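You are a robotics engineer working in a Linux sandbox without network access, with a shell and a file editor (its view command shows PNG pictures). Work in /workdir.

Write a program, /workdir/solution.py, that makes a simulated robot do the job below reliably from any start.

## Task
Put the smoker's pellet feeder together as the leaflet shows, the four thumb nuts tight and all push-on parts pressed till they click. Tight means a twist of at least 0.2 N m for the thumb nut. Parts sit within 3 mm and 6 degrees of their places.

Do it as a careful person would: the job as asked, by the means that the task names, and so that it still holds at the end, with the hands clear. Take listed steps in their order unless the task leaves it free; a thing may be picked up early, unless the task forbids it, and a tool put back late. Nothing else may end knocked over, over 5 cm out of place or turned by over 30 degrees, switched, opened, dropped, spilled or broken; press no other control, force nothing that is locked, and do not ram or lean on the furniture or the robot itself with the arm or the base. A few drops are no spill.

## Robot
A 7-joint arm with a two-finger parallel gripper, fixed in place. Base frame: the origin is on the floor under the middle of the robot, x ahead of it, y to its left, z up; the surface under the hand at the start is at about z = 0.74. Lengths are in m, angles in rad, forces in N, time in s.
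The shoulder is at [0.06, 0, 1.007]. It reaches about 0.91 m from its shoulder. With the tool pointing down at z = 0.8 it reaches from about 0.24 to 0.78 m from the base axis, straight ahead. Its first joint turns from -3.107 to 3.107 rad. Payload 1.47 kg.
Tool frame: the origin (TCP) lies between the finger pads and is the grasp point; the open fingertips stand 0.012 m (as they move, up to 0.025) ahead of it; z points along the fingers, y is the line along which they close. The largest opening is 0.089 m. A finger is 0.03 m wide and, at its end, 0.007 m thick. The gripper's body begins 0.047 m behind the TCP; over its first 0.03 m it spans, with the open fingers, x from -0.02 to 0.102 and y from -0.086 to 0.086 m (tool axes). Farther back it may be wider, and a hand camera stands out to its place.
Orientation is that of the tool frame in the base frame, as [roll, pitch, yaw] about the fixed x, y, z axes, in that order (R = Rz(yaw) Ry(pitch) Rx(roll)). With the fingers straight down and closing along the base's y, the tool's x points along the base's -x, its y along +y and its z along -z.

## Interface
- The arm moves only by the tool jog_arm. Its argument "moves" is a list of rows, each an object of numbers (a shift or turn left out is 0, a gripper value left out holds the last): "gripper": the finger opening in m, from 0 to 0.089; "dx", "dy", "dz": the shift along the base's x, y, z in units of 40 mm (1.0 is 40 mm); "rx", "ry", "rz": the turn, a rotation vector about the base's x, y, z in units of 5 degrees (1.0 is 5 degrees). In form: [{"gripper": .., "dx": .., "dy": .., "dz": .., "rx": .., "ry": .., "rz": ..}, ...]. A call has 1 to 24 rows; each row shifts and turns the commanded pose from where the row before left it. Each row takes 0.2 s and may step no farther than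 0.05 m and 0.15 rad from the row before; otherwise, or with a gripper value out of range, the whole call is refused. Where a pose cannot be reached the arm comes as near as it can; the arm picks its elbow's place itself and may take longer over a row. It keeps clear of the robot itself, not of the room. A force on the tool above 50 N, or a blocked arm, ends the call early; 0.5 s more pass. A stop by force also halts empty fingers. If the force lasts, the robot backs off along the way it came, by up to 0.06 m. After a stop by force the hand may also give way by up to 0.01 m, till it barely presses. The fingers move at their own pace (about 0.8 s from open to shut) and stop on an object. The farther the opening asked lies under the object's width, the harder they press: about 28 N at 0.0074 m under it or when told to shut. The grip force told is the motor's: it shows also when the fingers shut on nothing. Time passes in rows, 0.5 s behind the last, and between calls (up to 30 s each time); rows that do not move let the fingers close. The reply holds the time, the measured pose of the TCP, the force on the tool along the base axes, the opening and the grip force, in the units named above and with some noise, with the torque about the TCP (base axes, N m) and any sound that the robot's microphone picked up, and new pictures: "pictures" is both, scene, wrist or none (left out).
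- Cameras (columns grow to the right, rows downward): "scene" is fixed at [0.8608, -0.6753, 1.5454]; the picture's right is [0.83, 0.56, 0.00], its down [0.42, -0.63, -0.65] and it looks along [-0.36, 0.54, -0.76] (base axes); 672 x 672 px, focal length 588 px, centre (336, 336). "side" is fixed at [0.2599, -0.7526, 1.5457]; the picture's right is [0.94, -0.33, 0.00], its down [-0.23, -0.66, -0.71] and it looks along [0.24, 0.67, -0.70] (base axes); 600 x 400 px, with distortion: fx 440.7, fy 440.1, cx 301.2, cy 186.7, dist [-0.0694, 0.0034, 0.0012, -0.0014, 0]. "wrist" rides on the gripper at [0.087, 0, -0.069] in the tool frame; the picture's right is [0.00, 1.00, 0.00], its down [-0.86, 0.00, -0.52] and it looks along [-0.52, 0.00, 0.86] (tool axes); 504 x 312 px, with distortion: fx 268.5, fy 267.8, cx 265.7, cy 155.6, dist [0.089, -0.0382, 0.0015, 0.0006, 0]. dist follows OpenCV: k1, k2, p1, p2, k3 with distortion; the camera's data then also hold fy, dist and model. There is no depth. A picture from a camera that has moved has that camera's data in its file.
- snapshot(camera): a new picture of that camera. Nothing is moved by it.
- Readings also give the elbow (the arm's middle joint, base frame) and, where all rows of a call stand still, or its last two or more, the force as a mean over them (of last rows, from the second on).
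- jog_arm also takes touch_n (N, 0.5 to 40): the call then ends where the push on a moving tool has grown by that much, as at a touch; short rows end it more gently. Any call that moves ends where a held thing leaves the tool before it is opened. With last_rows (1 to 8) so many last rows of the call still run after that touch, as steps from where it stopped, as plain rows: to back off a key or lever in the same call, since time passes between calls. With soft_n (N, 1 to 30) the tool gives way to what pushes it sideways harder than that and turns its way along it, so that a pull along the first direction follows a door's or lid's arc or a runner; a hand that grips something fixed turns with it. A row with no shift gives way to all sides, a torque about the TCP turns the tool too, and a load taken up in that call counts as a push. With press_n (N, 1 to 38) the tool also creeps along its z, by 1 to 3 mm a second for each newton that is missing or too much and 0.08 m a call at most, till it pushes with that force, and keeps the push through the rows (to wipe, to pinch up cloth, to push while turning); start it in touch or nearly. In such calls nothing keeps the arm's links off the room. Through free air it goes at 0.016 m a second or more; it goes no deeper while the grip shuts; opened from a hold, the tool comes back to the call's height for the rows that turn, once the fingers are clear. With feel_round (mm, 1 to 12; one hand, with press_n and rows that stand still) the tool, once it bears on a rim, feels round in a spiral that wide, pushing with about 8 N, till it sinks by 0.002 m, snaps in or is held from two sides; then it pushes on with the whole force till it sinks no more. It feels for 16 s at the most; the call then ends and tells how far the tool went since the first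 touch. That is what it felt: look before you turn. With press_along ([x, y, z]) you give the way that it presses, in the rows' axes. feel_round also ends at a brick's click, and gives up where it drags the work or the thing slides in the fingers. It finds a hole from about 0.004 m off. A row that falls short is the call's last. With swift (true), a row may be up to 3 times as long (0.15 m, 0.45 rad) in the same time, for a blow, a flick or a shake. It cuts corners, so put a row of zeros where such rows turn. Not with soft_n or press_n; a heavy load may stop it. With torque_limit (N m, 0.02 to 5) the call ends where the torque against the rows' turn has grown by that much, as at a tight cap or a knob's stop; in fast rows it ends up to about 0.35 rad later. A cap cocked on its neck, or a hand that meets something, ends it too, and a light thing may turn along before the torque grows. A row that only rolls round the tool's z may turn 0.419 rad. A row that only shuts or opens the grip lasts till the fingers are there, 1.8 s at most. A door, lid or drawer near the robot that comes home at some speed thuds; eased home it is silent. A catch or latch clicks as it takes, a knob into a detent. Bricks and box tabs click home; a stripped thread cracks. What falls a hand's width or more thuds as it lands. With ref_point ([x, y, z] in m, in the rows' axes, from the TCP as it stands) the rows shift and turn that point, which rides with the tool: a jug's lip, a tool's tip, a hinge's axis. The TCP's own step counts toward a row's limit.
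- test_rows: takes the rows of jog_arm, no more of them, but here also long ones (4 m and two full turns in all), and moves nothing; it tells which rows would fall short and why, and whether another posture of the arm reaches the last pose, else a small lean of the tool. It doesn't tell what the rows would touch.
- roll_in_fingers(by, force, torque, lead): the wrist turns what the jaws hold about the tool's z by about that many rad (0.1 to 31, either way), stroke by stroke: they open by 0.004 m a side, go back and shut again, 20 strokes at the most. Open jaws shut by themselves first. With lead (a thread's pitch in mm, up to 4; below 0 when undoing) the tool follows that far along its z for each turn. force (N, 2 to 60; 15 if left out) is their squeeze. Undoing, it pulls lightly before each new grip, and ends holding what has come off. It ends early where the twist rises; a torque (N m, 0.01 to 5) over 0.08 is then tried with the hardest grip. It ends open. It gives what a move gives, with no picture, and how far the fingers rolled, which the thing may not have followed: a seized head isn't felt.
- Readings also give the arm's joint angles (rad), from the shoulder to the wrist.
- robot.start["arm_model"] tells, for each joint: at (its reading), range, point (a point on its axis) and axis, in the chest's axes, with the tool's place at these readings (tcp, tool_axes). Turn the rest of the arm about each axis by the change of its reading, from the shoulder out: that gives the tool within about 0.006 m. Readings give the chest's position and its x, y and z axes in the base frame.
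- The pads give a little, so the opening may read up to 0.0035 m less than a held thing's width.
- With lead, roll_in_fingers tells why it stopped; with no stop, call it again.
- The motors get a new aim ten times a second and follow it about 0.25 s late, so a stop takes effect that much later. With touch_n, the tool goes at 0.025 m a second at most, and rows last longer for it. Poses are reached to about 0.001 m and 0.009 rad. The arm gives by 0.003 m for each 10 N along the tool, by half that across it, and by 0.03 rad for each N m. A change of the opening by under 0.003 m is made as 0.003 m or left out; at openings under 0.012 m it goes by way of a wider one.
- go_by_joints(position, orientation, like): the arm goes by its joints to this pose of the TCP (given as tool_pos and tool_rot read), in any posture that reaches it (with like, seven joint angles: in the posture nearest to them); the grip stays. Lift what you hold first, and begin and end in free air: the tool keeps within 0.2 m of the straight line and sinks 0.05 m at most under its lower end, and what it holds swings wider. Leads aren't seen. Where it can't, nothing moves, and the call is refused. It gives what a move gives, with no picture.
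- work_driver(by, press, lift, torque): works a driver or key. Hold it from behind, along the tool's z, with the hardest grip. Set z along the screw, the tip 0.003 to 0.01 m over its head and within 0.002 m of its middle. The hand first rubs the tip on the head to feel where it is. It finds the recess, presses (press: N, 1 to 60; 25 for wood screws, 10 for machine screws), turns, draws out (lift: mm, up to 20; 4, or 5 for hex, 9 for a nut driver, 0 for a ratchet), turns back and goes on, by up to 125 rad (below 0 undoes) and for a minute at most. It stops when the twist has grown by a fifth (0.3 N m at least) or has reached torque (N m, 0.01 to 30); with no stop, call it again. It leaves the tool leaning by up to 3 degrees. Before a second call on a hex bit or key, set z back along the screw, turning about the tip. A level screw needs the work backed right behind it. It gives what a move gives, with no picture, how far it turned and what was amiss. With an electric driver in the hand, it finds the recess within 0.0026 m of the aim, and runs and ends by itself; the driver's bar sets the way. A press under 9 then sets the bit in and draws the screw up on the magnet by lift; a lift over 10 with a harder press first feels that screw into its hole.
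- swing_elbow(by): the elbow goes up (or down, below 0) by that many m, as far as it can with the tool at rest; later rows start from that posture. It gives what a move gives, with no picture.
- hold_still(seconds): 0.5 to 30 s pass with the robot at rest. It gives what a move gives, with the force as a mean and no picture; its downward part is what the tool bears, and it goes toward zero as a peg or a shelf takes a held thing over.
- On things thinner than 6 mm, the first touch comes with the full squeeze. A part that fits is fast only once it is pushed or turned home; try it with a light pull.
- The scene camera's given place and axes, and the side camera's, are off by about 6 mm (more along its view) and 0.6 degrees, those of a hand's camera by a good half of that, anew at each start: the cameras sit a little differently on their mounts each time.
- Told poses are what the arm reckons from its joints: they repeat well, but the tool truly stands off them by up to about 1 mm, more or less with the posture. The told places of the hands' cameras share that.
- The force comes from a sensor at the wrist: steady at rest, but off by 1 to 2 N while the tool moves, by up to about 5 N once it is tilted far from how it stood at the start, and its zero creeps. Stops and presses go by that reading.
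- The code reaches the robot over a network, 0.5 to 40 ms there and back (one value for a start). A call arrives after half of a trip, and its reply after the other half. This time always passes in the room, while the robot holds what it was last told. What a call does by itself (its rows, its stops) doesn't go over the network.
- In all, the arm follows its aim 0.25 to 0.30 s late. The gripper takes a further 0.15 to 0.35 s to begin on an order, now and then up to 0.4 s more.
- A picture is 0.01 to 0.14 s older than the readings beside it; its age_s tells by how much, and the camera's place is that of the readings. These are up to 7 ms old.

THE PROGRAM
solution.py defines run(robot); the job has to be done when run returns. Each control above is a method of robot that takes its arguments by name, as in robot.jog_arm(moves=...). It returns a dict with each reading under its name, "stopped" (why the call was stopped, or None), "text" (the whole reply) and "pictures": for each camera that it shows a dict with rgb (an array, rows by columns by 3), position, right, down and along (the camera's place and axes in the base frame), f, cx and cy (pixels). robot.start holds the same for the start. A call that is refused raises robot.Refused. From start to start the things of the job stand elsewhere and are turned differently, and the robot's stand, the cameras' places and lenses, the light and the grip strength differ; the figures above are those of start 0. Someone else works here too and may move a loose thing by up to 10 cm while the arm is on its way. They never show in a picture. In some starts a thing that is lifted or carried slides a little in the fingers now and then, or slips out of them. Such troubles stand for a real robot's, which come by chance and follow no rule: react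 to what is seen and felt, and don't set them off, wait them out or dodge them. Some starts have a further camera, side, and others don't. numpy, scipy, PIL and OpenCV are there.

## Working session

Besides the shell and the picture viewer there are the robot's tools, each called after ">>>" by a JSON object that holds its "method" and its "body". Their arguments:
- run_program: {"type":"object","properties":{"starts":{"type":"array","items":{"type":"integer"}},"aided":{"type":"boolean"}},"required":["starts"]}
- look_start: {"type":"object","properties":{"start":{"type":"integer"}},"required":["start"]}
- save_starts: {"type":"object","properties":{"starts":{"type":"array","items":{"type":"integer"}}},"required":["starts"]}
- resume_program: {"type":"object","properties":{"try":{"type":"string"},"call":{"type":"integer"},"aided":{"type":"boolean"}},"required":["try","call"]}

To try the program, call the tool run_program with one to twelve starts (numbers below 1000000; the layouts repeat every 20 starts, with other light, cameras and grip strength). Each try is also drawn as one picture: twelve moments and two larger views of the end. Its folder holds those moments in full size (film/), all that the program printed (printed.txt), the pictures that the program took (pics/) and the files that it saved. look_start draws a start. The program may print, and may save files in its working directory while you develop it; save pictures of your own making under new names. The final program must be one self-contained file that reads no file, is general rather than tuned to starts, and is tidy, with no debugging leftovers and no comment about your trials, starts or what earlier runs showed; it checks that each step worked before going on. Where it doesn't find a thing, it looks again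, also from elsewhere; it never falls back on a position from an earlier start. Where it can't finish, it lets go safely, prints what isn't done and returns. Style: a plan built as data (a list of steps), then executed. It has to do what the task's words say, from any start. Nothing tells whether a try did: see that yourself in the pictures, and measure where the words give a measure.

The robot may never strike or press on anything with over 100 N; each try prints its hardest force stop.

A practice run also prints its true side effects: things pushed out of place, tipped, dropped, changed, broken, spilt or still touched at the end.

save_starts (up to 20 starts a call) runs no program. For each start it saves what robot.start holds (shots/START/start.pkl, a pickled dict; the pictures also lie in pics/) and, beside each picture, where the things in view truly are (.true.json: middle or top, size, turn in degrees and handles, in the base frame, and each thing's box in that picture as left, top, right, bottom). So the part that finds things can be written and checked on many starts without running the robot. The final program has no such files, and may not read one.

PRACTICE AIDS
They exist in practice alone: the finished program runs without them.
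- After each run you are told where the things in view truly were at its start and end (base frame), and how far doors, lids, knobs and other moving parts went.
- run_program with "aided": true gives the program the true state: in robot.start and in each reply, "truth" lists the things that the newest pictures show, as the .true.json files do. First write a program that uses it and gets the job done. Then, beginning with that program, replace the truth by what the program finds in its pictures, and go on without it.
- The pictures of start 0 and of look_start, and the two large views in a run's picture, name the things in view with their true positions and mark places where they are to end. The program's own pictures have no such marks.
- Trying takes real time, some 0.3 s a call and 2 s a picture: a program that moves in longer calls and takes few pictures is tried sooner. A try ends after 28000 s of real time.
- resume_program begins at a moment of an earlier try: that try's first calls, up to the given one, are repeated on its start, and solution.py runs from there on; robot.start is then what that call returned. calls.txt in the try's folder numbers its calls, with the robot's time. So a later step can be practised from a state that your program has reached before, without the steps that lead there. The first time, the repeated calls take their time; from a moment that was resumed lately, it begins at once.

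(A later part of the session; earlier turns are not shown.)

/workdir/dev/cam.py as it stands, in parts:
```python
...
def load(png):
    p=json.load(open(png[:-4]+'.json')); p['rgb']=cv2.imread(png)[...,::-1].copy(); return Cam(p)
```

```bash
cd /workdir; cat src/b_parts.py; cat src/c_vision.py
```

```text
# ---------------------------------------------------------------- the parts

# Mean and spread of a paint's brightness, redness and yellowness, as logarithms of their
# ratios to those of the table.
PAINTS = {
    "wood": ((0.0, 0.0, 0.0), (0.4, 0.06, 0.1)),
    "dark": ((-0.8, -0.2, -0.35), (0.4, 0.1, 0.15)),
    "steel": ((0.0, -0.2, -0.35), (0.5, 0.1, 0.15)),
    "white": ((0.3, -0.15, -0.25), (0.3, 0.1, 0.15)),
    "red": ((-0.8, 0.5, -0.3), (0.4, 0.2, 0.15)),
    "orange": ((-0.4, 0.5, 0.2), (0.4, 0.2, 0.2)),
    "brass": ((-0.1, 0.05, 0.6), (0.4, 0.1, 0.25)),
    "green": ((-0.5, -0.6, 0.0), (0.4, 0.2, 0.2)),
    "blue": ((-0.8, -0.5, -0.6), (0.4, 0.2, 0.2)),
}
BOTH = (-1, 1)


@dataclass
class Grip:
    """Where the pads take a part: a point between them, and the part's width there."""
    at: tuple
    width: float
    across: float = None    # direction of the width about the part's z; None where it is round
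    cost: float = 0.0


@dataclass(eq=False)
class Kind:
    name: str
    shape: Shape
    period: float = 360     # it looks alike after this turn about its z; 0 if it is round
    grips: tuple = ()
    stand: np.ndarray = field(default_factory=pose)     # its pose over the table as laid out
    count: int = 1


HOUSING = Kind("housing", Shape(
    grain=5,
    dark=[box((-169.7, 169.7), (-71.7, 71.7), (0, 9.2)),
          tube(30.5, 34, (9.2, 16.2), (-128, 0)),
          box((43, 61), (-5.6, 5.6), (9.2, 67)),
          *[box((43, 61), (5.6 * s, 20 * s), (9.2, 78)) for s in BOTH],
          *[box((-90, -80), (6 * s, 9 * s), (60, 76.5)) for s in BOTH]],
    steel=[tube(5.2, 11, (9.2, 43), (-152, 54)),
           bar([(-20.5, 66), (-19.5, 59), (-13, 50), (-4, 47), (4, 47), (13, 50), (19.5, 59),
                (20.5, 66), (0, 55)], (-95, 43)),
           *[box((-78, 43), (19 * s, 47 * s), (67.5, 68)) for s in BOTH],
           *[rod(2.9, (68, 83.5), (-58, 36 * s)) for s in BOTH],
           *[rod(2.9, (9.2, 25.3), (128, 58 * s)) for s in BOTH],
           *[rod(1.9, (78, 85), (52, 13.5 * s)) for s in BOTH]],
    white=[box((-60, 40), (-68, -51.7), (9.2, 9.4))]))
LEAFLET = Kind("leaflet", Shape(grain=10, white=[bar([(0, 4), (150, 264)], (-210, 210))]))
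BOARD = Kind("board", Shape(grain=6, wood=[box((-60, 60), (-95, 95), (0, 12))]), 180)
CRADLE = Kind("cradle", Shape(grain=5, wood=[
    box((-90, 90), (-24, 24), (0, 8)),
    *[box((x - 4, x + 4), (6 * s, 16 * s), (8, 31)) for x in (-78, 65) for s in BOTH]]))

POT = Kind("fire pot", Shape(
    steel=[lathe([(0, 0), (30, 0), (30, 42), (27.8, 42), (27.8, 3), (0, 3)])]),
    0, [Grip((0, 0, 27), 60)])
IGNITER = Kind("igniter", Shape(
    grain=2, white=[rod(8, (30, 53.5))], steel=[rod(5, (0, 30))]),
    0, [Grip((0, 0, 41), 16)], pose((0, 0, 12)))
GRATE = Kind("burn grate", Shape(
    dark=[tube(20.6, 26, (0, 8)), rod(6, (0, 57)), *spokes(box((6, 20.6), (-2, 2), (0, 8)), 8)]),
    45, [Grip((0, 0, 48), 12)])
AUGER = Kind("auger", Shape(steel=[
    rod(5, (-83, 83)), rod(9.1, (43.8, 47)),
    *[apply(pose((0, 0, 21.6 * k - 54.9), (-11, 7.3, 0)), rod(16.1, (-1, 1))) for k in range(5)]]),
    0, [Grip((0, 0, -1), 32)], pose((0, 0, 29), (0, 90, 0)))
CAP = Kind("bearing cap", Shape(
    grain=2, white=[box((-9, 9), (-20, 20), (0, 18))],
    dark=[lathe([(2.4, 18.1), (0, 18.1)], (0, 13.5 * s)) for s in BOTH]),
    180, [Grip((0, 0, 9), 40, 90), Grip((0, 0, 11), 18, 0, cost=10)])
COVER = Kind("trough cover", Shape(grain=4, red=[
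    bar([(-47, 0), (-47, 2), (-22.3, 2), (-22.3, 26.5), (22.3, 26.5), (22.3, 2), (47, 2), (47, 0),
         (20.3, 0), (20.3, 24.5), (-20.3, 24.5), (-20.3, 0)], (-58, 58)),
    tube(16.3, 20, (26.5, 37.5), (32, 0)),
    *[lathe([(3.8, 2.1), (0, 2.1)], (-40, 36 * s)) for s in BOTH]]),
    360, [Grip((0, 0, 13), 44.6, 90), Grip((32, 0, 35), 40, 0, cost=15)])
NUT = Kind("thumb nut", Shape(
    grain=2, brass=[lathe([(0, 0), (7, 0), (7, 27), (13, 27), (13, 37.3), (0, 37.3)])]),
    0, [Grip((0, 0, 33), 26)], pose((0, 0, 12)), count=4)
MOTOR = Kind("gear motor", Shape(
    grain=4, blue=[box((-24, 24), (-21, 21), (3.5, 78))],
    steel=[box((-25, 25), (-70, 70), (0, 3.5)),
           lathe([(21, 78), (21, 104), (28, 104), (28, 108), (25, 108), (25, 110), (0, 110)]),
           rod(2.9, (110, 125.5)), apply(pose((0, 0, 63), (0, -90, 0)), rod(5, (24, 46.3)))],
    dark=[lathe([(3.6, 3.6), (0, 3.6)], (0, 58 * s)) for s in BOTH]),
    360, [Grip((0, 0, 101), 56)])
CLIP = Kind("coupling clip", Shape(grain=2, orange=[
    bar([(-11, 0), (-11, 13), (-7.2, 20), (7.2, 20), (11, 13), (11, 0), (5.7, 0), (5.7, 13.3),
         (-5.7, 13.3), (-5.7, 0)], (-16, 16))]),
    180, [Grip((0, 0, 9), 22, 90)])
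FAN = Kind("cooling fan", Shape(grain=2, white=[
    rod(7, (0, 19.5)), *spokes(bar([(-3.8, 2.1), (3.8, 7.1)], (6, 22.6)), 6)]),
    60, [Grip((0, 0, 16), 14)])
COWL = Kind("fan cowl", Shape(green=[
    tube(25.2, 28, (0, 32)), *spokes(box((0, 25.2), (-2, 2), (29, 32)), 6)]),
    60, [Grip((0, 0, 18), 56)])
THROAT = Kind("feed throat", Shape(steel=[
    lathe([(12.8, 0), (15, 0), (15, 8), (19.2, 8), (29, 36), (29, 52), (27.1, 52), (27.1, 36),
           (23, 36), (12.8, 8), (12.8, 0)])]),
    0, [Grip((0, 0, 43), 58)])
GUARD = Kind("finger guard", Shape(grain=2, brass=[
    tube(21.9, 25.6, (0, 4.7)), rod(6.5, (0, 33)), *spokes(box((6, 22), (-2, 2), (0, 4.7)), 6)]),
    60, [Grip((0, 0, 26), 13)])


@dataclass(eq=False)
class Thing:
    kind: Kind
    pose: np.ndarray
    score: float = 0.0

    @property
    def shape(self):
        return self.kind.shape

    @property
    def middle(self):
        return apply(self.pose, self.shape.middle)

    def at(self, T):
        return Thing(self.kind, T)


# ---------------------------------------------------------------- the hand

def fingertip(opening):
    """How far the fingertips stand ahead of the TCP; they swing on links."""
    return np.sqrt(55 ** 2 - (opening / 2 - 9) ** 2) - 30


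def hand_boxes(opening):
    """Boxes round the hand in the tool frame: their low corners and their high corners."""
    half, tip = opening / 2, fingertip(opening)
    finger = [((-15, 15), (half, half + 8), (tip - 18, tip)),
              ((-15, 15), (half, half + 16), (tip - 42, tip - 18)),
              ((-17, 17), (half - 2, half + 34), (-47, tip - 42))]
    boxes = finger + [(x, (-y[1], -y[0]), z) for x, y, z in finger] + [
        ((-20, 28), (-half - 45, half + 45), (-77, -47)),
        ((-38, 38), (-60, 60), (-140, -77)),
        ((28, 105), (-17, 17), (-120, -48)),
        ((-62, -30), (-25, 25), (-155, -95)),
        ((-46, 46), (-46, 46), (-250, -140))]
    return np.array(boxes, float).transpose(2, 0, 1)


# ---------------------------------------------------------------- vision

DIRECTIONS = 8          # edge directions that are told apart
UNSEEN = 0.3            # what a point scores where the picture doesn't show it
SLIDE = np.array([20, 20, 0, 0, 0, 20.0])       # spreads of a pose that only slides and turns


class Camera:
    """The wrist camera: its lens, its pose in the tool frame, and how it sees the table."""

    def __init__(self, picture, tool):
        self.focal = np.array([picture["f"], picture.get("fy", picture["f"])])
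        self.centre = np.array([picture["cx"], picture["cy"]])
        self.dist = np.array(picture.get("dist", [0] * 5), float)
        axes = np.array([picture["right"], picture["down"], picture["along"]]).T
        told = pose(np.array(picture["position"]) * 1000,
                    Rotation.from_matrix(axes).as_rotvec(degrees=True))
        self.mount = inv(tool) @ told
        self.table_tone = np.zeros(3)


class View:
    """One picture, with the pose and the opening of the hand that took it."""

    def __init__(self, camera, rgb, tool, opening):
        self.camera, self.tool, self.opening = camera, tool, opening
        self.rgb = rgb.astype(np.float32)
        self.size = np.array(rgb.shape[1::-1])
        soft = np.log(cv2.GaussianBlur(self.rgb, (0, 0), 0.7) + 15)
        self.tone = np.dstack([soft.mean(2), soft[..., 0] - soft[..., 1],
                               soft[..., 1] - soft[..., 2]])
        gx, gy = (cv2.Sobel(soft, cv2.CV_32F, *d) / 8 for d in ((1, 0), (0, 1)))
        self.grain = np.dstack([(gx * gx - gy * gy).sum(2), (2 * gx * gy).sum(2)])
        self.maps = None

    @property
    def pose(self):
        return self.tool @ self.camera.mount

    def project(self, points):
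        q = apply(inv(self.pose), points)
        x, y = (q[..., i] / np.maximum(q[..., 2], 1.0) for i in (0, 1))
        r2 = np.minimum(x * x + y * y, 2.0)
        k1, k2, p1, p2, k3 = self.camera.dist
        g = 1 + r2 * (k1 + r2 * (k2 + r2 * k3))
        bent = np.stack([x * g + 2 * p1 * x * y + p2 * (r2 + 2 * x * x),
                         y * g + 2 * p2 * x * y + p1 * (r2 + 2 * y * y)], -1)
        return bent * self.camera.focal + self.camera.centre

    def on_level(self, pixels, z):
        """The points at height z that these pixels show."""
        flat = (np.asarray(pixels, float) - self.camera.centre) / self.camera.focal
        rays = cv2.undistortPoints(flat.reshape(-1, 1, 2), np.eye(3), self.camera.dist)
        rays = np.c_[rays[:, 0], np.ones(len(rays))] @ self.pose[:3, :3].T
        eye = self.pose[:3, 3]
        points = eye + rays * ((z - eye[2]) / np.minimum(rays[:, 2:], -0.05))
        return points.reshape(flat.shape[:-1] + (3,))

    def frames(self, points, border=4):
        pixels = self.project(points)
        return ((pixels > border) & (pixels < self.size - 1 - border)).all(-1)

    def behind_fingers(self, points):
        low, high = (corner[:6] for corner in hand_boxes(self.opening))
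        eye = self.camera.mount[:3, 3]
        rays = (apply(inv(self.tool), points) - eye)[:, None] + 1e-9
        a, b = (low - 1.5 - eye) / rays, (high + 1.5 - eye) / rays
        enters, leaves = np.minimum(a, b).max(2), np.maximum(a, b).min(2)
        return ((enters < leaves) & (enters < 1) & (leaves > 0)).any(1)

    def shows(self, points, things):
        """Which points are in the picture, hidden neither by the fingers nor by these things."""
        shown = self.frames(points) & ~self.behind_fingers(points)
        eye = self.pose[:3, 3]
        for thing in things:
            rays = points - eye
            past = norm(np.cross(unit(rays), thing.middle - eye), axis=1)
            near = np.flatnonzero(shown & (past < thing.shape.radius))
            if len(near):
                corners = apply(thing.pose, thing.shape.triangles) - eye
                shown[near] = ~pierces(rays[near], corners)
        return shown

    def outline(self, thing, others=(), step=2.0):
        """Points on the thing's visible edges, their pixels and the edges' normals there."""
        shape = thing.shape
        eye = apply(inv(thing.pose), self.pose[:3, 3])
        facing = (shape.normals * (shape.points[shape.quads[:, 0]] - eye)).sum(1) < 0
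        drawn = shape.sharp | (facing[shape.sides[0]] != facing[shape.sides[1]])
        a, b = apply(thing.pose, shape.points[shape.edges[drawn].T])
        lengths = np.minimum(norm(self.project(b) - self.project(a), axis=1), 600) / step
        ends = np.cumsum(lengths)
        marks = np.arange(0.5, ends[-1])
        k = np.searchsorted(ends, marks)
        along = b[k] - a[k]
        points = a[k] + along * ((ends[k] - marks) / lengths[k])[:, None]
        shown = self.shows(points, [thing, *others])
        points, along = points[shown], along[shown]
        pixels = self.project(points)
        tangents = unit(self.project(points + 1e-3 * along) - pixels)
        return points, pixels, tangents[:, ::-1] * (-1, 1)

    def edge_offsets(self, pixels, normals, reach):
        """How far along each normal the picture has an edge, and how clear that edge is."""
        s = np.arange(-reach - 1, reach + 1.01, 0.5)
        profile = 0
        for aside in (-1, 0, 1):
            origin = pixels + aside * normals[:, ::-1] * (1, -1)
            grid = (origin[:, None] + normals[:, None] * s[:, None]).astype(np.float32)
            profile += cv2.remap(self.rgb, grid, None, cv2.INTER_CUBIC,
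                                 borderMode=cv2.BORDER_REPLICATE) / 3
        slope = norm(profile[:, 2:] - profile[:, :-2], axis=2)
        before, here, after, s = slope[:, :-2], slope[:, 1:-1], slope[:, 2:], s[2:-2]
        merit = ((here >= after) & (here > before)) * np.minimum(here, 25)
        best = np.arange(len(pixels)), (merit * np.exp(-0.5 * (s / reach / 0.6) ** 2)).argmax(1)
        a, b, c = before[best], here[best], after[best]
        offsets = s[best[1]] + 0.25 * np.clip((a - c) / (a - 2 * b + c - 1e-9), -1, 1)
        return offsets, np.clip((merit[best] - 4) / 16, 0, 1)

    def evidence(self):
        """Maps from 0 to 1: one of edges for each direction, then one for each paint."""
        if self.maps is None:
            maps = []
            for angle in np.arange(DIRECTIONS) * 2 * np.pi / DIRECTIONS:
                power = np.maximum(self.grain @ np.float32([np.cos(angle), np.sin(angle)]), 0)
                maps.append(power / (power + 0.06 ** 2))
            tone = self.tone - self.camera.table_tone
            likes = [np.exp(-0.5 * (((tone - mean) / spread) ** 2).sum(2) / 2)
                     for mean, spread in PAINTS.values()]
            maps += [like / (like + likes[0] + 0.1) for like in likes]
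            self.maps = np.float32(maps)
            self.maps[:, self.finger_mask()] = UNSEEN
        return self.maps

    def finger_mask(self):
        mask = np.zeros(self.size[::-1], np.uint8)
        for ends in hand_boxes(self.opening).transpose(1, 2, 0)[:6]:
            corners = self.project(apply(self.tool, list(itertools.product(*ends))))
            cv2.fillConvexPoly(mask, cv2.convexHull(np.int32(corners)), 1)
        return mask > 0

    def template(self, thing, others=()):
        """What the picture should show of a thing: rows of map, row and column, for its
        edges and for its paint."""
        _, pixels, normals = self.outline(thing, others)
        directions = np.round(np.arctan2(normals[:, 1], normals[:, 0]) / np.pi * DIRECTIONS)
        skin = apply(thing.pose, thing.shape.skin[:600])
        shown = self.shows(skin, [thing, *others])
        return (np.c_[directions % DIRECTIONS, np.round(pixels[:, ::-1])].astype(int),
                np.c_[thing.shape.skin_paints[:600][shown] + DIRECTIONS,
                      np.round(self.project(skin[shown])[:, ::-1])].astype(int))


def pierces(rays, corners):
    """Which rays from the origin pass through one of these triangles short of their ends."""
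    walls = np.cross(corners, np.roll(corners, -1, axis=1))
    volume = (walls[:, 0] * corners[:, 2]).sum(1)
    walls = np.float32(walls * np.sign(volume)[:, None, None])
    a, b, c = (np.float32(rays) @ walls[:, i].T for i in range(3))
    short = np.float32(1 - 0.6 / norm(rays, axis=1, keepdims=True))
    return ((a > 0) & (b > 0) & (c > 0) & ((a + b + c) * short > np.abs(volume))).any(1)


def fit(things, views, spread, others=(), reaches=(4, 3, 2, 1.5), axes=np.eye(3), calibrate=False):
    """The motion that lays the edges of these things, as one body, on those in the views.

    spread tells how far the body may be off along and about the axes. With calibrate, the
    camera's mount is corrected as well.
    """
    spread = np.r_[spread, np.array([5, 5, 5, 0.5, 0.5, 0.5]) * calibrate]
    pivot, motion, total = things[0].middle, np.eye(4), np.zeros(12)
    for reach in reaches:
        body = [thing.at(motion @ thing.pose) for thing in things]
        rows = []
        for view, thing in itertools.product(views, body):
            blockers = [other for other in (*body, *others) if other is not thing]
            points, pixels, normals = view.outline(thing, blockers)
            if len(points):
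                pull = np.transpose([((view.project(points + 0.01 * e) - pixels) * normals).sum(1)
                                     for e in np.eye(3)]) / 0.01
                lever = np.radians(np.cross(points - pivot, pull))
                swing = np.radians(np.cross(points - view.pose[:3, 3], pull))
                rows.append(np.column_stack([
                    pull @ axes, lever @ axes, -pull @ view.pose[:3, :3],
                    -swing @ view.pose[:3, :3], *view.edge_offsets(pixels, normals, reach)]))
        if not rows:
            break
        rows = np.vstack(rows)
        J, offsets, clear, step = rows[:, :12] * spread, rows[:, 12], rows[:, 13], np.zeros(12)
        for scale in (1, 0.5, 0.25, 0.25, 0.25):
            weights = clear / (1 + ((offsets - J @ step) / (reach * scale)) ** 2)
            step = np.linalg.solve(J.T @ (J * weights[:, None]) + np.eye(12),
                                   J.T @ (weights * offsets) - total)
        total += step
        step *= spread
        motion = shifted(turned(motion, axes @ step[3:6], pivot), axes @ step[:3])
        pivot = pivot + axes @ step[:3]
        if calibrate:
            views[0].camera.mount = views[0].camera.mount @ pose(step[6:9], step[9:])
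    return motion


def score(thing, views, others=()):
    """How well the views show the thing's edges and paint where it is taken to be."""
    edges, paint = [np.full(20, UNSEEN)], [np.full(10, UNSEEN)]
    for view in views:
        for values, rows in zip((edges, paint), view.template(thing, others)):
            values.append(view.evidence()[tuple(rows.T)])
    return float(np.sqrt(np.concatenate(edges).mean() * np.concatenate(paint).mean()))


def slide(thing, view, reach, others=()):
    """The thing shifted over the table to where its template suits the view best."""
    maps = np.pad(view.evidence(), [(0, 0), (reach, reach), (reach, reach)],
                  constant_values=UNSEEN)
    windows = sliding_window_view(maps, (2 * reach + 1,) * 2, axis=(1, 2))
    match = 1
    for rows in view.template(thing, others):
        rows = rows[::len(rows) // 200 + 1]
        match = match * (windows[tuple(rows.T)].sum(0) + 10 * UNSEEN) / (len(rows) + 10)
    by = np.array(np.unravel_index(match.argmax(), match.shape))[::-1] - reach
    middle = thing.middle
    by = view.on_level(view.project(middle) + by, middle[2]) - middle
    return Thing(thing.kind, shifted(thing.pose, by), float(np.sqrt(match.max())))
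```

```bash
cd /workdir; cat dev/tl.py; cat dev/lib1.py; cat dev/build.sh
```

```text
from core import *
import pickle,glob,time
np.set_printoptions(suppress=True,linewidth=200,precision=2)
def toolof(st):
    return pose(np.array(st['tool_pos'])*1e3,Rotation.from_euler('xyz',st['tool_rot']).as_rotvec(degrees=True))
def loadviews(files,cam=None):
    V=[];tr=[]
    for f in files:
        p,st,t=pickle.load(open(f,'rb'))
        if cam is None: cam=Camera(p,toolof(st))
        V.append(View(cam,p['rgb'],toolof(st),st['gripper_width']*1e3)); tr+=t or []
    return V,tr
def draw(view,things,s=2,crop=None,gain=1.3,others=(),hand=False):
    im=cv2.resize(view.rgb[...,::-1].copy(),None,fx=s,fy=s,interpolation=cv2.INTER_CUBIC); im=(255*np.clip(im/255*gain,0,1)**0.75).astype(np.uint8)
    for t in things:
        for u in view.outline(t,[o for o in (*things,*others) if o is not t])[1]:
            cv2.circle(im,tuple(np.round(((u+.5)*s-.5)*16).astype(int).tolist()),9,(0,255,0),-1,cv2.LINE_AA,4)
    if hand:
        m=cv2.resize(view.finger_mask().astype(np.uint8),None,fx=s,fy=s,interpolation=0); cv2.drawContours(im,cv2.findContours(m,cv2.RETR_LIST,1)[0],-1,(255,0,255),1)
    if crop is not None: im=im[int(crop[1]*s):int(crop[3]*s),int(crop[0]*s):int(crop[2]*s)]
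    return im
def zoom(view,things,R=None,px=300,**k):
    t=things[0]; R=R or int(min(150,t.shape.radius*1.2*268/norm(t.middle-view.pose[:3,3])+4))
    u=np.clip(view.project(t.middle),(R,R),(504-R,312-R)).astype(int)
    return cv2.resize(draw(view,things,px/(2*R),(u[0]-R,u[1]-R,u[0]+R,u[1]+R),**k),(px,px))
def grid(ims,cols,out='/tmp/a.png'):
    ims=list(ims)
    while len(ims)%cols: ims.append(np.zeros_like(ims[0]))
    cv2.imwrite(out,np.vstack([np.hstack(ims[i:i+cols]) for i in range(0,len(ims),cols)]))
def yawof(T): return np.degrees(np.arctan2(T[1,0],T[0,0]))
KINDS=[POT,IGNITER,GRATE,AUGER,CAP,COVER,NUT,MOTOR,CLIP,FAN,COWL,THROAT,GUARD]
def truthings(tr,z=740):
    out=[]
    for t in tr:
        k=[k for k in KINDS if k.name==t['name']]
        if not k: continue
        T=pose((t['centre'][0]*1e3,t['centre'][1]*1e3,z),(0,0,t['yaw']))
        if k[0] is MOTOR: T=T@pose((10,0,0))
        T=T@k[0].stand
        if all(o.kind is not k[0] or norm(o.pose[:3,3]-T[:3,3])>5 for o in out): out.append(Thing(k[0],T))
    return out
def calibrated(s):
    V,tr=loadviews([f'../runs/014_start{s}/{k}.pkl' for k in 's0 s1 s2 s3 s4 s5 b0 b1 b2 b3 b4'.split()])
    h=Thing(HOUSING,pose((570,0,740),(0,0,-90)))
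    h.pose=fit([h],V[5:],[20,20,2,0,0,20],reaches=(12,9,6,4,3,2,1.5),calibrate=True)@h.pose
    V[0].camera.table_tone=np.median(np.vstack([v.tone[::4,::4].reshape(-1,3) for v in V[:6]]),0)
    return V,h,truthings(tr,h.pose[2,3])
import numpy as np, cv2, pickle
from scipy.spatial.transform import Rotation as Rot
DOWN=np.diag([-1.,1,-1])
SH=np.array([.06,0,1.007])
CAMP=np.array([0.087,0,-0.069]); CAMZ=np.array([-0.518,0,0.8554])
def Rz(a): return Rot.from_euler('z',a,degrees=True).as_matrix()
def Ry(a): return Rot.from_euler('y',a,degrees=True).as_matrix()
def tool(p,yaw,tilt=0):
    T=np.eye(4); T[:3,:3]=Rz(yaw)@Ry(-tilt)@DOWN; T[:3,3]=p; return T
def stretch(T):
    z=T[:3,2]; v=T[:3,3]-.247*z-SH; a=v@z
    return np.hypot(a,np.linalg.norm(v-a*z)-.076)
def azim(p): return np.degrees(np.arctan2(p[1],p[0]-.06))
def split(T):
    M=T[:3,:3]@DOWN; yaw=np.degrees(np.arctan2(M[1,0]-M[0,1],M[0,0]+M[1,1]))
    return yaw,Rot.from_matrix(Rz(-yaw)@M).as_rotvec()
def view(C,yaw,tilt=0,dist=.168):
    T=tool((0,0,0),yaw,tilt); T[:3,3]=np.array(C)-T[:3,:3]@(dist*CAMZ+CAMP); return T
class Arm:
    def __init__(s,robot):
        s.r=robot; s.last=robot.start; s.aim=s.T; s.opening=None
    @property
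    def T(s):
        T=np.eye(4); T[:3,:3]=Rot.from_euler('xyz',s.last['tool_rot']).as_matrix(); T[:3,3]=s.last['tool_pos']; return T
    @property
    def pos(s): return np.array(s.last['tool_pos'])
    def jog(s,rows,**k):
        s.last=s.r.jog_arm(moves=rows,**k); return s.last
    def rows(s,A,B,step):
        ya,ta=split(A); yb,tb=split(B)
        want=azim(A[:3,3])+180-np.degrees(s.last['joint angles'][6]); ya+=360*np.round((want-ya)/360)
        want=azim(B[:3,3])+180; yb+=360*np.round((want-yb)/360)
        d=B[:3,3]-A[:3,3]
        n=int(max(1,np.ceil(np.linalg.norm(d)/step),np.ceil((abs(yb-ya)+np.degrees(np.linalg.norm(tb-ta)))/8)))
        R=[Rz(ya+(yb-ya)*f)@Rot.from_rotvec(ta+(tb-ta)*f).as_matrix() for f in np.linspace(0,1,n+1)]
        return [dict(zip(['dx','dy','dz','rx','ry','rz'],np.r_[d/n/.04,np.degrees(Rot.from_matrix(b@a.T).as_rotvec())/5].tolist())) for a,b in zip(R,R[1:])]
    def go(s,T,step=.04,settle=0,grip=None,**k):
        rows=s.rows(s.aim,T,step)+[{} for _ in range(settle)]
        if grip is not None: rows[0]['gripper']=grip
        for i in range(0,len(rows),24):
            s.jog(rows[i:i+24],**k)
            if s.last['stopped']: break
        s.aim=T.copy(); e=np.linalg.norm(s.pos-T[:3,3])
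        if s.last['stopped'] or e>.003:
            if not k: print('SHORT',(T[:3,3]*1e3).round(1),((s.pos-T[:3,3])*1e3).round(1),s.last['stopped'],[k for k in s.last if 'reach' in k])
            s.aim=s.T
        return s.last
    def up(s,z=.95):
        T=s.aim.copy(); T[2,3]=max(T[2,3],z); return T
    def travel(s,T,z=.95,**k):
        def top(T):
            T=T.copy(); T[2,3]=max(T[2,3],z)
            while stretch(T)>.635: T[:2,3]-=.005*(T[:2,3]-SH[:2])/np.linalg.norm(T[:2,3]-SH[:2])
            return T
        s.go(top(s.aim)); s.go(top(T)); return s.go(T,**k)
    def grip(s,w): return s.jog([{'gripper':w}])
    def snap(s,tag=None,cam='wrist'):
        r=s.r.snapshot(camera=cam); p=r['pictures'][cam]
        if tag: pickle.dump((p,{k:v for k,v in s.last.items() if k not in('pictures','truth','text')},r.get('truth')),open(tag+'.pkl','wb'))
        return p
def tip(w): return 12+np.sqrt(55**2-(w/2-9)**2)-42
def onbase(x,y,z=0): return np.array([570.1+y,0.2-x,740+z])*1e-3
SKIP=('t','tool_pos','tool_rot','ft_force','wrist_torque','gripper_width','grip_force','joint angles','elbow','chest position','chest axes','pictures','truth','text','stopped','mean force',"joints allow a turn about the tool's z of")
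def pr(a,tag):
    l=a.last; print(tag,l['t'],'p',(a.pos*1e3).round(1),'F',l['ft_force'],'M',l['wrist_torque'],'w',l['gripper_width'],l['grip_force'],(l['stopped'] or '')[:50],{k:v for k,v in l.items() if k not in SKIP and not k.startswith('stopped in')} or '')
def exact(a,T,n=3):
    a.go(T,settle=1)
    for i in range(n):
        e=T[:3,3]-a.pos
        if np.linalg.norm(e[:2])<.00035: break
        A=a.aim.copy(); A[:3,3]+=e*.7; a.go(A,settle=1)
def shifted(T,dz,dx=0,dy=0):
    T=T.copy(); T[:3,3]+=np.array([dx,dy,dz])*1e-3; return T
def pick(a,name,xy,zfoot,tipz,yaw,w,margin=14):
    G=tool([xy[0]*1e-3,xy[1]*1e-3,(zfoot+tipz+tip(w))*1e-3],yaw)
    a.grip(min(.089,(w+margin)*1e-3)); a.travel(shifted(G,45)); exact(a,shifted(G,25)); a.go(shifted(a.aim,-25),step=.008,settle=1)
    a.grip(0); pr(a,name+' grip'); dx=a.pos*1e3-[xy[0],xy[1],zfoot]; a.snap(name+'_g')
    a.go(shifted(a.aim,35),step=.01,settle=2); pr(a,name+' lift')
    return dx[2]
def down(a,mm,touch=3):
    a.go(shifted(a.aim,-mm),step=.002,touch_n=touch)
def press(a,n,rows=8,**k):
    a.jog([{} for _ in range(rows)],press_n=n,**k); a.aim=a.T
def place(a,name,seat,h,yaw,above,w,force=0,release=True,margin=10):
    S=tool(seat+[0,0,h*1e-3],yaw); print(name,'seat tcp',(S[:3,3]*1e3).round(1))
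    a.travel(shifted(S,above+25),z=.99); exact(a,shifted(S,above)); pr(a,' above'); a.snap(name+'_a')
    down(a,above+4); pr(a,' touch')
    for f in ((8,force) if force else ()):
        press(a,f); pr(a,' press%d'%f)
    if release:
        a.grip((w+margin)*1e-3); pr(a,' open'); a.aim=a.T; a.go(shifted(a.aim,50),step=.01,settle=2); a.snap(name+'_r')
def push(a,force,slant=.17,mm=None):
    u=(a.aim[:2,3]-SH[:2]); u/=np.linalg.norm(u); mm=mm or force*.7+6
    T0=a.aim.copy(); a.go(shifted(a.aim,-mm,*(-u*slant*mm)),step=.0015,touch_n=force)
def place2(a,name,seat,h,yaw,above,w,force=0,release=True,margin=10):
    S=tool(seat+[0,0,h*1e-3],yaw); print(name,'seat tcp',(S[:3,3]*1e3).round(1))
    a.travel(shifted(S,above+25),z=1.0); exact(a,shifted(S,above)); pr(a,' above'); a.snap(name+'_a')
    down(a,above+4); pr(a,' touch')
    if force:
        down(a,max(0,(a.pos[2]-S[2,3])*1e3)+8,8); pr(a,' touch8')
        push(a,force); pr(a,' push')
    if release:
        a.grip(min(.089,(w+margin)*1e-3)); pr(a,' open'); a.aim=a.T; a.go(shifted(a.aim,50),step=.01,settle=2); a.snap(name+'_r')
def screw(a,S,yaw,half,limit=.2):
    z0=a.pos[2]; turned=0; n=int(np.ceil(2*half/20)); dz=-2*half/360/n/40
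    a.go(tool([S[0],S[1],z0],yaw+half))
    for k in range(60):
        a.jog([{'rz':-2*half/n/5,'dz':dz} for i in range(n)],torque_limit=limit); turned+=2*half
        pr(a,' stroke%d'%k); st=a.last['stopped']; a.aim=tool([S[0],S[1],z0-turned/360e3],yaw-half)
        if st: break
        a.jog([{'gripper':.034}]+[{'rz':2*half/n/5} for i in range(n)]+[{'gripper':0}])
    a.aim=a.T
    for i in range(2):
        a.jog([{'rz':-.4} for i in range(8)],torque_limit=.3); pr(a,' tight'); print(a.last['tool_rot']); a.aim=a.T
    a.grip(.036); pr(a,' open'); a.aim=a.T; a.go(shifted(a.aim,40),step=.01,settle=2)
#!/bin/bash
cd /workdir/src; cat [a-y]_*.py > /workdir/dev/core.py
```

```bash
cd /workdir; ls runs/008_start0 runs/011_start0 runs/012_start0 runs/009_start0| tr '\n' ' '; cat solution.py; python3 -c "
import pickle
p,st,t=pickle.load(open('runs/014_start0/s1.pkl','rb'))
print({k:v for k,v in p.items() if k!='rgb'}); print(st); 
for x in t: print(x)
"
```

```text
runs/008_start0: auger_180_-10.pkl auger_270_0.pkl auger_60_25.pkl auger_90_0.pkl baseA_180_0.pkl baseA_270_0.pkl baseA_30_0.pkl baseA_30_25.pkl baseA_340_0.pkl baseA_90_-25.pkl baseA_90_0.pkl baseB_180_0.pkl baseB_270_0.pkl baseB_30_0.pkl baseB_340_0.pkl baseB_90_0.pkl baseC_180_0.pkl baseC_270_0.pkl baseC_30_0.pkl baseC_30_25.pkl baseC_340_0.pkl baseC_90_-25.pkl baseC_90_0.pkl baseD_180_0.pkl baseD_270_0.pkl baseD_30_0.pkl baseD_340_0.pkl baseD_90_0.pkl baseall_180_0.pkl baseall_270_0.pkl baseall_345_0.pkl baseall_90_0.pkl calls.txt cap_170_-15.pkl cap_20_0.pkl cap_270_0.pkl cap_290_15.pkl clip_180_-10.pkl clip_270_0.pkl clip_60_25.pkl clip_90_0.pkl cover_180_-10.pkl cover_270_0.pkl cover_60_25.pkl cover_90_0.pkl cowl_0_20.pkl cowl_140_-30.pkl cowl_170_-35.pkl cowl_20_25.pkl cowl_300_25.pkl fan_180_-10.pkl fan_270_0.pkl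 fan_60_25.pkl fan_90_0.pkl film film.png grate_180_-10.pkl grate_270_0.pkl grate_60_25.pkl grate_90_0.pkl guard_180_-10.pkl guard_270_0.pkl guard_60_25.pkl guard_90_0.pkl hand124.pkl hand214.pkl hand34.pkl handc124.pkl handc214.pkl handc34.pkl ign_180_-10.pkl ign_270_0.pkl ign_60_25.pkl ign_90_0.pkl motor_10_10.pkl motor_160_-15.pkl motor_270_0.pkl motor_300_20.pkl motor_60_20.pkl nut_180_-10.pkl nut_270_0.pkl nut_60_25.pkl nut_90_0.pkl pics pot_180_-10.pkl pot_270_0.pkl pot_60_25.pkl pot_90_0.pkl printed.txt solution.py throat_180_-10.pkl throat_270_0.pkl throat_60_25.pkl throat_90_0.pkl  runs/009_start0: auger_a.pkl auger_g.pkl auger_r.pkl calls.txt cap_a.pkl cap_g.pkl cap_r.pkl cover_a.pkl cover_g.pkl cover_r.pkl film film.png grate_a.pkl grate_g.pkl grate_r.pkl ign_a.pkl ign_g.pkl ign_r.pkl pics pot_a.pkl pot_g.pkl pot_r.pkl printed.txt solution.py  runs/011_start0: calls.txt film film.png motor_a.pkl motor_g.pkl motor_r.pkl nut3_a.pkl nut3_r.pkl nut_a.pkl nut_g.pkl pics printed.txt solution.py  runs/012_start0: calls.txt clip_a.pkl clip_g.pkl clip_r.pkl cowl_a.pkl cowl_g.pkl cowl_p.pkl cowl_r.pkl end0.pkl end1.pkl end2.pkl end3.pkl end4.pkl fan_a.pkl fan_g.pkl fan_r.pkl film film.png guard_a.pkl guard_g.pkl guard_r.pkl nut4_a.pkl nut_g.pkl pics printed.txt solution.py throat_a.pkl throat_g.pkl throat_r.pkl import numpy as np, cv2, pickle
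from scipy.spatial.transform import Rotation as Rot
DOWN=np.diag([-1.,1,-1])
SH=np.array([.06,0,1.007])
CAMP=np.array([0.087,0,-0.069]); CAMZ=np.array([-0.518,0,0.8554])
def Rz(a): return Rot.from_euler('z',a,degrees=True).as_matrix()
def Ry(a): return Rot.from_euler('y',a,degrees=True).as_matrix()
def tool(p,yaw,tilt=0):
    T=np.eye(4); T[:3,:3]=Rz(yaw)@Ry(-tilt)@DOWN; T[:3,3]=p; return T
def stretch(T):
    z=T[:3,2]; v=T[:3,3]-.247*z-SH; a=v@z
    return np.hypot(a,np.linalg.norm(v-a*z)-.076)
def azim(p): return np.degrees(np.arctan2(p[1],p[0]-.06))
def split(T):
    M=T[:3,:3]@DOWN; yaw=np.degrees(np.arctan2(M[1,0]-M[0,1],M[0,0]+M[1,1]))
    return yaw,Rot.from_matrix(Rz(-yaw)@M).as_rotvec()
def view(C,yaw,tilt=0,dist=.168):
    T=tool((0,0,0),yaw,tilt); T[:3,3]=np.array(C)-T[:3,:3]@(dist*CAMZ+CAMP); return T
class Arm:
    def __init__(s,robot):
        s.r=robot; s.last=robot.start; s.aim=s.T; s.opening=None
    @property
    def T(s):
        T=np.eye(4); T[:3,:3]=Rot.from_euler('xyz',s.last['tool_rot']).as_matrix(); T[:3,3]=s.last['tool_pos']; return T
    @property
    def pos(s): return np.array(s.last['tool_pos'])
    def jog(s,rows,**k):
        s.last=s.r.jog_arm(moves=rows,**k); return s.last
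    def rows(s,A,B,step):
        ya,ta=split(A); yb,tb=split(B)
        want=azim(A[:3,3])+180-np.degrees(s.last['joint angles'][6]); ya+=360*np.round((want-ya)/360)
        want=azim(B[:3,3])+180; yb+=360*np.round((want-yb)/360)
        d=B[:3,3]-A[:3,3]
        n=int(max(1,np.ceil(np.linalg.norm(d)/step),np.ceil((abs(yb-ya)+np.degrees(np.linalg.norm(tb-ta)))/8)))
        R=[Rz(ya+(yb-ya)*f)@Rot.from_rotvec(ta+(tb-ta)*f).as_matrix() for f in np.linspace(0,1,n+1)]
        return [dict(zip(['dx','dy','dz','rx','ry','rz'],np.r_[d/n/.04,np.degrees(Rot.from_matrix(b@a.T).as_rotvec())/5].tolist())) for a,b in zip(R,R[1:])]
    def go(s,T,step=.04,settle=0,grip=None,**k):
        rows=s.rows(s.aim,T,step)+[{} for _ in range(settle)]
        if grip is not None: rows[0]['gripper']=grip
        for i in range(0,len(rows),24):
            s.jog(rows[i:i+24],**k)
            if s.last['stopped']: break
        s.aim=T.copy(); e=np.linalg.norm(s.pos-T[:3,3])
        if s.last['stopped'] or e>.003:
            if not k: print('SHORT',(T[:3,3]*1e3).round(1),((s.pos-T[:3,3])*1e3).round(1),s.last['stopped'],[k for k in s.last if 'reach' in k])
            s.aim=s.T
        return s.last
    def up(s,z=.95):
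        T=s.aim.copy(); T[2,3]=max(T[2,3],z); return T
    def travel(s,T,z=.95,**k):
        def top(T):
            T=T.copy(); T[2,3]=max(T[2,3],z)
            while stretch(T)>.635: T[:2,3]-=.005*(T[:2,3]-SH[:2])/np.linalg.norm(T[:2,3]-SH[:2])
            return T
        s.go(top(s.aim)); s.go(top(T)); return s.go(T,**k)
    def grip(s,w): return s.jog([{'gripper':w}])
    def snap(s,tag=None,cam='wrist'):
        r=s.r.snapshot(camera=cam); p=r['pictures'][cam]
        if tag: pickle.dump((p,{k:v for k,v in s.last.items() if k not in('pictures','truth','text')},r.get('truth')),open(tag+'.pkl','wb'))
        return p
def tip(w): return 12+np.sqrt(55**2-(w/2-9)**2)-42
def onbase(x,y,z=0): return np.array([570.1+y,0.2-x,740+z])*1e-3
SKIP=('t','tool_pos','tool_rot','ft_force','wrist_torque','gripper_width','grip_force','joint angles','elbow','chest position','chest axes','pictures','truth','text','stopped','mean force',"joints allow a turn about the tool's z of")
def pr(a,tag):
    l=a.last; print(tag,l['t'],'p',(a.pos*1e3).round(1),'F',l['ft_force'],'M',l['wrist_torque'],'w',l['gripper_width'],l['grip_force'],(l['stopped'] or '')[:50],{k:v for k,v in l.items() if k not in SKIP and not k.startswith('stopped in')} or '')
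def exact(a,T,n=3):
    a.go(T,settle=1)
    for i in range(n):
        e=T[:3,3]-a.pos
        if np.linalg.norm(e[:2])<.00035: break
        A=a.aim.copy(); A[:3,3]+=e*.7; a.go(A,settle=1)
def shifted(T,dz,dx=0,dy=0):
    T=T.copy(); T[:3,3]+=np.array([dx,dy,dz])*1e-3; return T
def pick(a,name,xy,zfoot,tipz,yaw,w,margin=14):
    G=tool([xy[0]*1e-3,xy[1]*1e-3,(zfoot+tipz+tip(w))*1e-3],yaw)
    a.grip(min(.089,(w+margin)*1e-3)); a.travel(shifted(G,45)); exact(a,shifted(G,25)); a.go(shifted(a.aim,-25),step=.008,settle=1)
    a.grip(0); pr(a,name+' grip'); dx=a.pos*1e3-[xy[0],xy[1],zfoot]; a.snap(name+'_g')
    a.go(shifted(a.aim,35),step=.01,settle=2); pr(a,name+' lift')
    return dx[2]
def down(a,mm,touch=3):
    a.go(shifted(a.aim,-mm),step=.002,touch_n=touch)
def press(a,n,rows=8,**k):
    a.jog([{} for _ in range(rows)],press_n=n,**k); a.aim=a.T
def place(a,name,seat,h,yaw,above,w,force=0,release=True,margin=10):
    S=tool(seat+[0,0,h*1e-3],yaw); print(name,'seat tcp',(S[:3,3]*1e3).round(1))
    a.travel(shifted(S,above+25),z=.99); exact(a,shifted(S,above)); pr(a,' above'); a.snap(name+'_a')
    down(a,above+4); pr(a,' touch')
    for f in ((8,force) if force else ()):
        press(a,f); pr(a,' press%d'%f)
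    if release:
        a.grip((w+margin)*1e-3); pr(a,' open'); a.aim=a.T; a.go(shifted(a.aim,50),step=.01,settle=2); a.snap(name+'_r')
def push(a,force,slant=.17,mm=None):
    u=(a.aim[:2,3]-SH[:2]); u/=np.linalg.norm(u); mm=mm or force*.7+6
    T0=a.aim.copy(); a.go(shifted(a.aim,-mm,*(-u*slant*mm)),step=.0015,touch_n=force)
def place2(a,name,seat,h,yaw,above,w,force=0,release=True,margin=10):
    S=tool(seat+[0,0,h*1e-3],yaw); print(name,'seat tcp',(S[:3,3]*1e3).round(1))
    a.travel(shifted(S,above+25),z=1.0); exact(a,shifted(S,above)); pr(a,' above'); a.snap(name+'_a')
    down(a,above+4); pr(a,' touch')
    if force:
        down(a,max(0,(a.pos[2]-S[2,3])*1e3)+8,8); pr(a,' touch8')
        push(a,force); pr(a,' push')
    if release:
        a.grip(min(.089,(w+margin)*1e-3)); pr(a,' open'); a.aim=a.T; a.go(shifted(a.aim,50),step=.01,settle=2); a.snap(name+'_r')
def screw(a,S,yaw,half,limit=.2):
    z0=a.pos[2]; turned=0; n=int(np.ceil(2*half/20)); dz=-2*half/360/n/40
    a.go(tool([S[0],S[1],z0],yaw+half))
    for k in range(60):
        a.jog([{'rz':-2*half/n/5,'dz':dz} for i in range(n)],torque_limit=limit); turned+=2*half
        pr(a,' stroke%d'%k); st=a.last['stopped']; a.aim=tool([S[0],S[1],z0-turned/360e3],yaw-half)
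        if st: break
        a.jog([{'gripper':.034}]+[{'rz':2*half/n/5} for i in range(n)]+[{'gripper':0}])
    a.aim=a.T
    for i in range(2):
        a.jog([{'rz':-.4} for i in range(8)],torque_limit=.3); pr(a,' tight'); print(a.last['tool_rot']); a.aim=a.T
    a.grip(.036); pr(a,' open'); a.aim=a.T; a.go(shifted(a.aim,40),step=.01,settle=2)
def run(robot):
    import time,os
    print('cpus',os.cpu_count()); t0=time.time()
    a=Arm(robot)
    if a.pos[2]<1.02: a.go(a.up(1.02))
    i=0
    for x,y in ((.45,-.3),(.72,-.3),(.72,0),(.72,.3),(.45,.3),(.45,0)):
        a.go(view([x,y,.74],180,-31,.38),settle=2); a.snap('s%d'%i); i+=1
    for i,(yaw,tilt,y) in enumerate(((180,-25,0),(270,0,-.03),(180,0,0),(90,0,.03),(20,0,0))):
        a.go(view([.57,y,.79],yaw,tilt,.22),settle=3); a.snap('b%d'%i)
    print('wall',time.time()-t0,time.time())
{'position': array([ 0.7215, -0.2994,  1.1208]), 'right': array([-0.0039, -1.    ,  0.0037]), 'down': array([-1.0e+00,  3.9e-03,  9.0e-04]), 'along': array([-9.0e-04, -3.6e-03, -1.0e+00]), 'f': 268.5, 'cx': 265.7, 'cy': 155.6, 'fy': 267.8, 'dist': array([ 0.089 , -0.0382,  0.0015,  0.0006,  0.    ]), 'model': 'radial', 'age_s': 0.091}
{'stopped': None, 't': 9.5, 'tool_pos': [0.6832, -0.3005, 1.0168], 'tool_rot': [3.138, -0.541, -0.002], 'ft_force': [-0.5, -0.6, -0.8], 'mean force': [0.24, -0.21, -0.3], 'wrist_torque': [0.08, -0.13, 0.05], 'gripper_width': 0.0888, 'grip_force': 0.0, 'joint angles': [-0.33, 0.421, -0.22, 1.534, 0.499, 0.768, -0.796], 'elbow': [0.2139, -0.065, 1.2538], "joints allow a turn about the tool's z of": [4.014, -2.443], 'chest position': [0.0, 0.0, 1.007], 'chest axes': [[1.0, 0.0, 0.0], [0.0, 1.0, 0.0], [0.0, 0.0, 1.0]]}
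{'name': 'fire pot', 'centre': [0.485, 0.23, 0.761], 'size': [0.06, 0.06, 0.042], 'yaw': -118.0, 'tilt': 0, 'foot_top_z': [0.74, 0.782]}
{'name': 'burn grate', 'centre': [0.488, 0.314, 0.769], 'size': [0.052, 0.052, 0.058], 'yaw': -87.0, 'tilt': 0, 'foot_top_z': [0.74, 0.798]}
{'name': 'auger', 'centre': [0.707, 0.037, 0.769], 'size': [0.166, 0.032, 0.032], 'yaw': -105.0, 'tilt': 11, 'foot_top_z': [0.75, 0.788]}
{'name': 'trough cover', 'centre': [0.716, 0.232, 0.759], 'size': [0.116, 0.094, 0.038], 'yaw': -97.0, 'tilt': 0, 'foot_top_z': [0.74, 0.778]}
{'name': 'feed throat', 'centre': [0.568, 0.418, 0.766], 'size': [0.058, 0.058, 0.052], 'yaw': -64.0, 'tilt': 0, 'foot_top_z': [0.74, 0.792]}
{'name': 'finger guard', 'centre': [0.589, 0.28, 0.757], 'size': [0.051, 0.051, 0.034], 'yaw': -79.0, 'tilt': 0, 'foot_top_z': [0.74, 0.774]}
{'name': 'gear motor', 'centre': [0.7, -0.241, 0.803], 'size': [0.075, 0.14, 0.126], 'yaw': -94.0, 'tilt': 0, 'foot_top_z': [0.74, 0.866]}
{'name': 'igniter', 'centre': [0.559, -0.394, 0.779], 'size': [0.016, 0.016, 0.054], 'yaw': -94.0, 'tilt': 0, 'foot_top_z': [0.752, 0.806]}
{'name': 'bearing cap', 'centre': [0.717, -0.141, 0.749], 'size': [0.018, 0.04, 0.018], 'yaw': -103.0, 'tilt': 0, 'foot_top_z': [0.74, 0.758]}
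{'name': 'coupling clip', 'centre': [0.374, -0.221, 0.75], 'size': [0.032, 0.022, 0.02], 'yaw': -127.0, 'tilt': 0, 'foot_top_z': [0.74, 0.76]}
{'name': 'cooling fan', 'centre': [0.541, -0.253, 0.75], 'size': [0.045, 0.043, 0.02], 'yaw': -89.0, 'tilt': 0, 'foot_top_z': [0.74, 0.76]}
{'name': 'fan cowl', 'centre': [0.75, -0.387, 0.756], 'size': [0.056, 0.056, 0.032], 'yaw': -104.0, 'tilt': 0, 'foot_top_z': [0.74, 0.772]}
{'name': 'thumb nut', 'centre': [0.436, -0.355, 0.771], 'size': [0.026, 0.026, 0.038], 'yaw': -94.0, 'tilt': 0, 'foot_top_z': [0.752, 0.79]}
{'name': 'thumb nut', 'centre': [0.432, -0.415, 0.771], 'size': [0.026, 0.026, 0.038], 'yaw': -94.0, 'tilt': 0, 'foot_top_z': [0.752, 0.79]}
{'name': 'thumb nut', 'centre': [0.496, -0.359, 0.771], 'size': [0.026, 0.026, 0.038], 'yaw': -94.0, 'tilt': 0, 'foot_top_z': [0.752, 0.79]}
{'name': 'thumb nut', 'centre': [0.492, -0.419, 0.771], 'size': [0.026, 0.026, 0.038], 'yaw': -94.0, 'tilt': 0, 'foot_top_z': [0.752, 0.79]}
```

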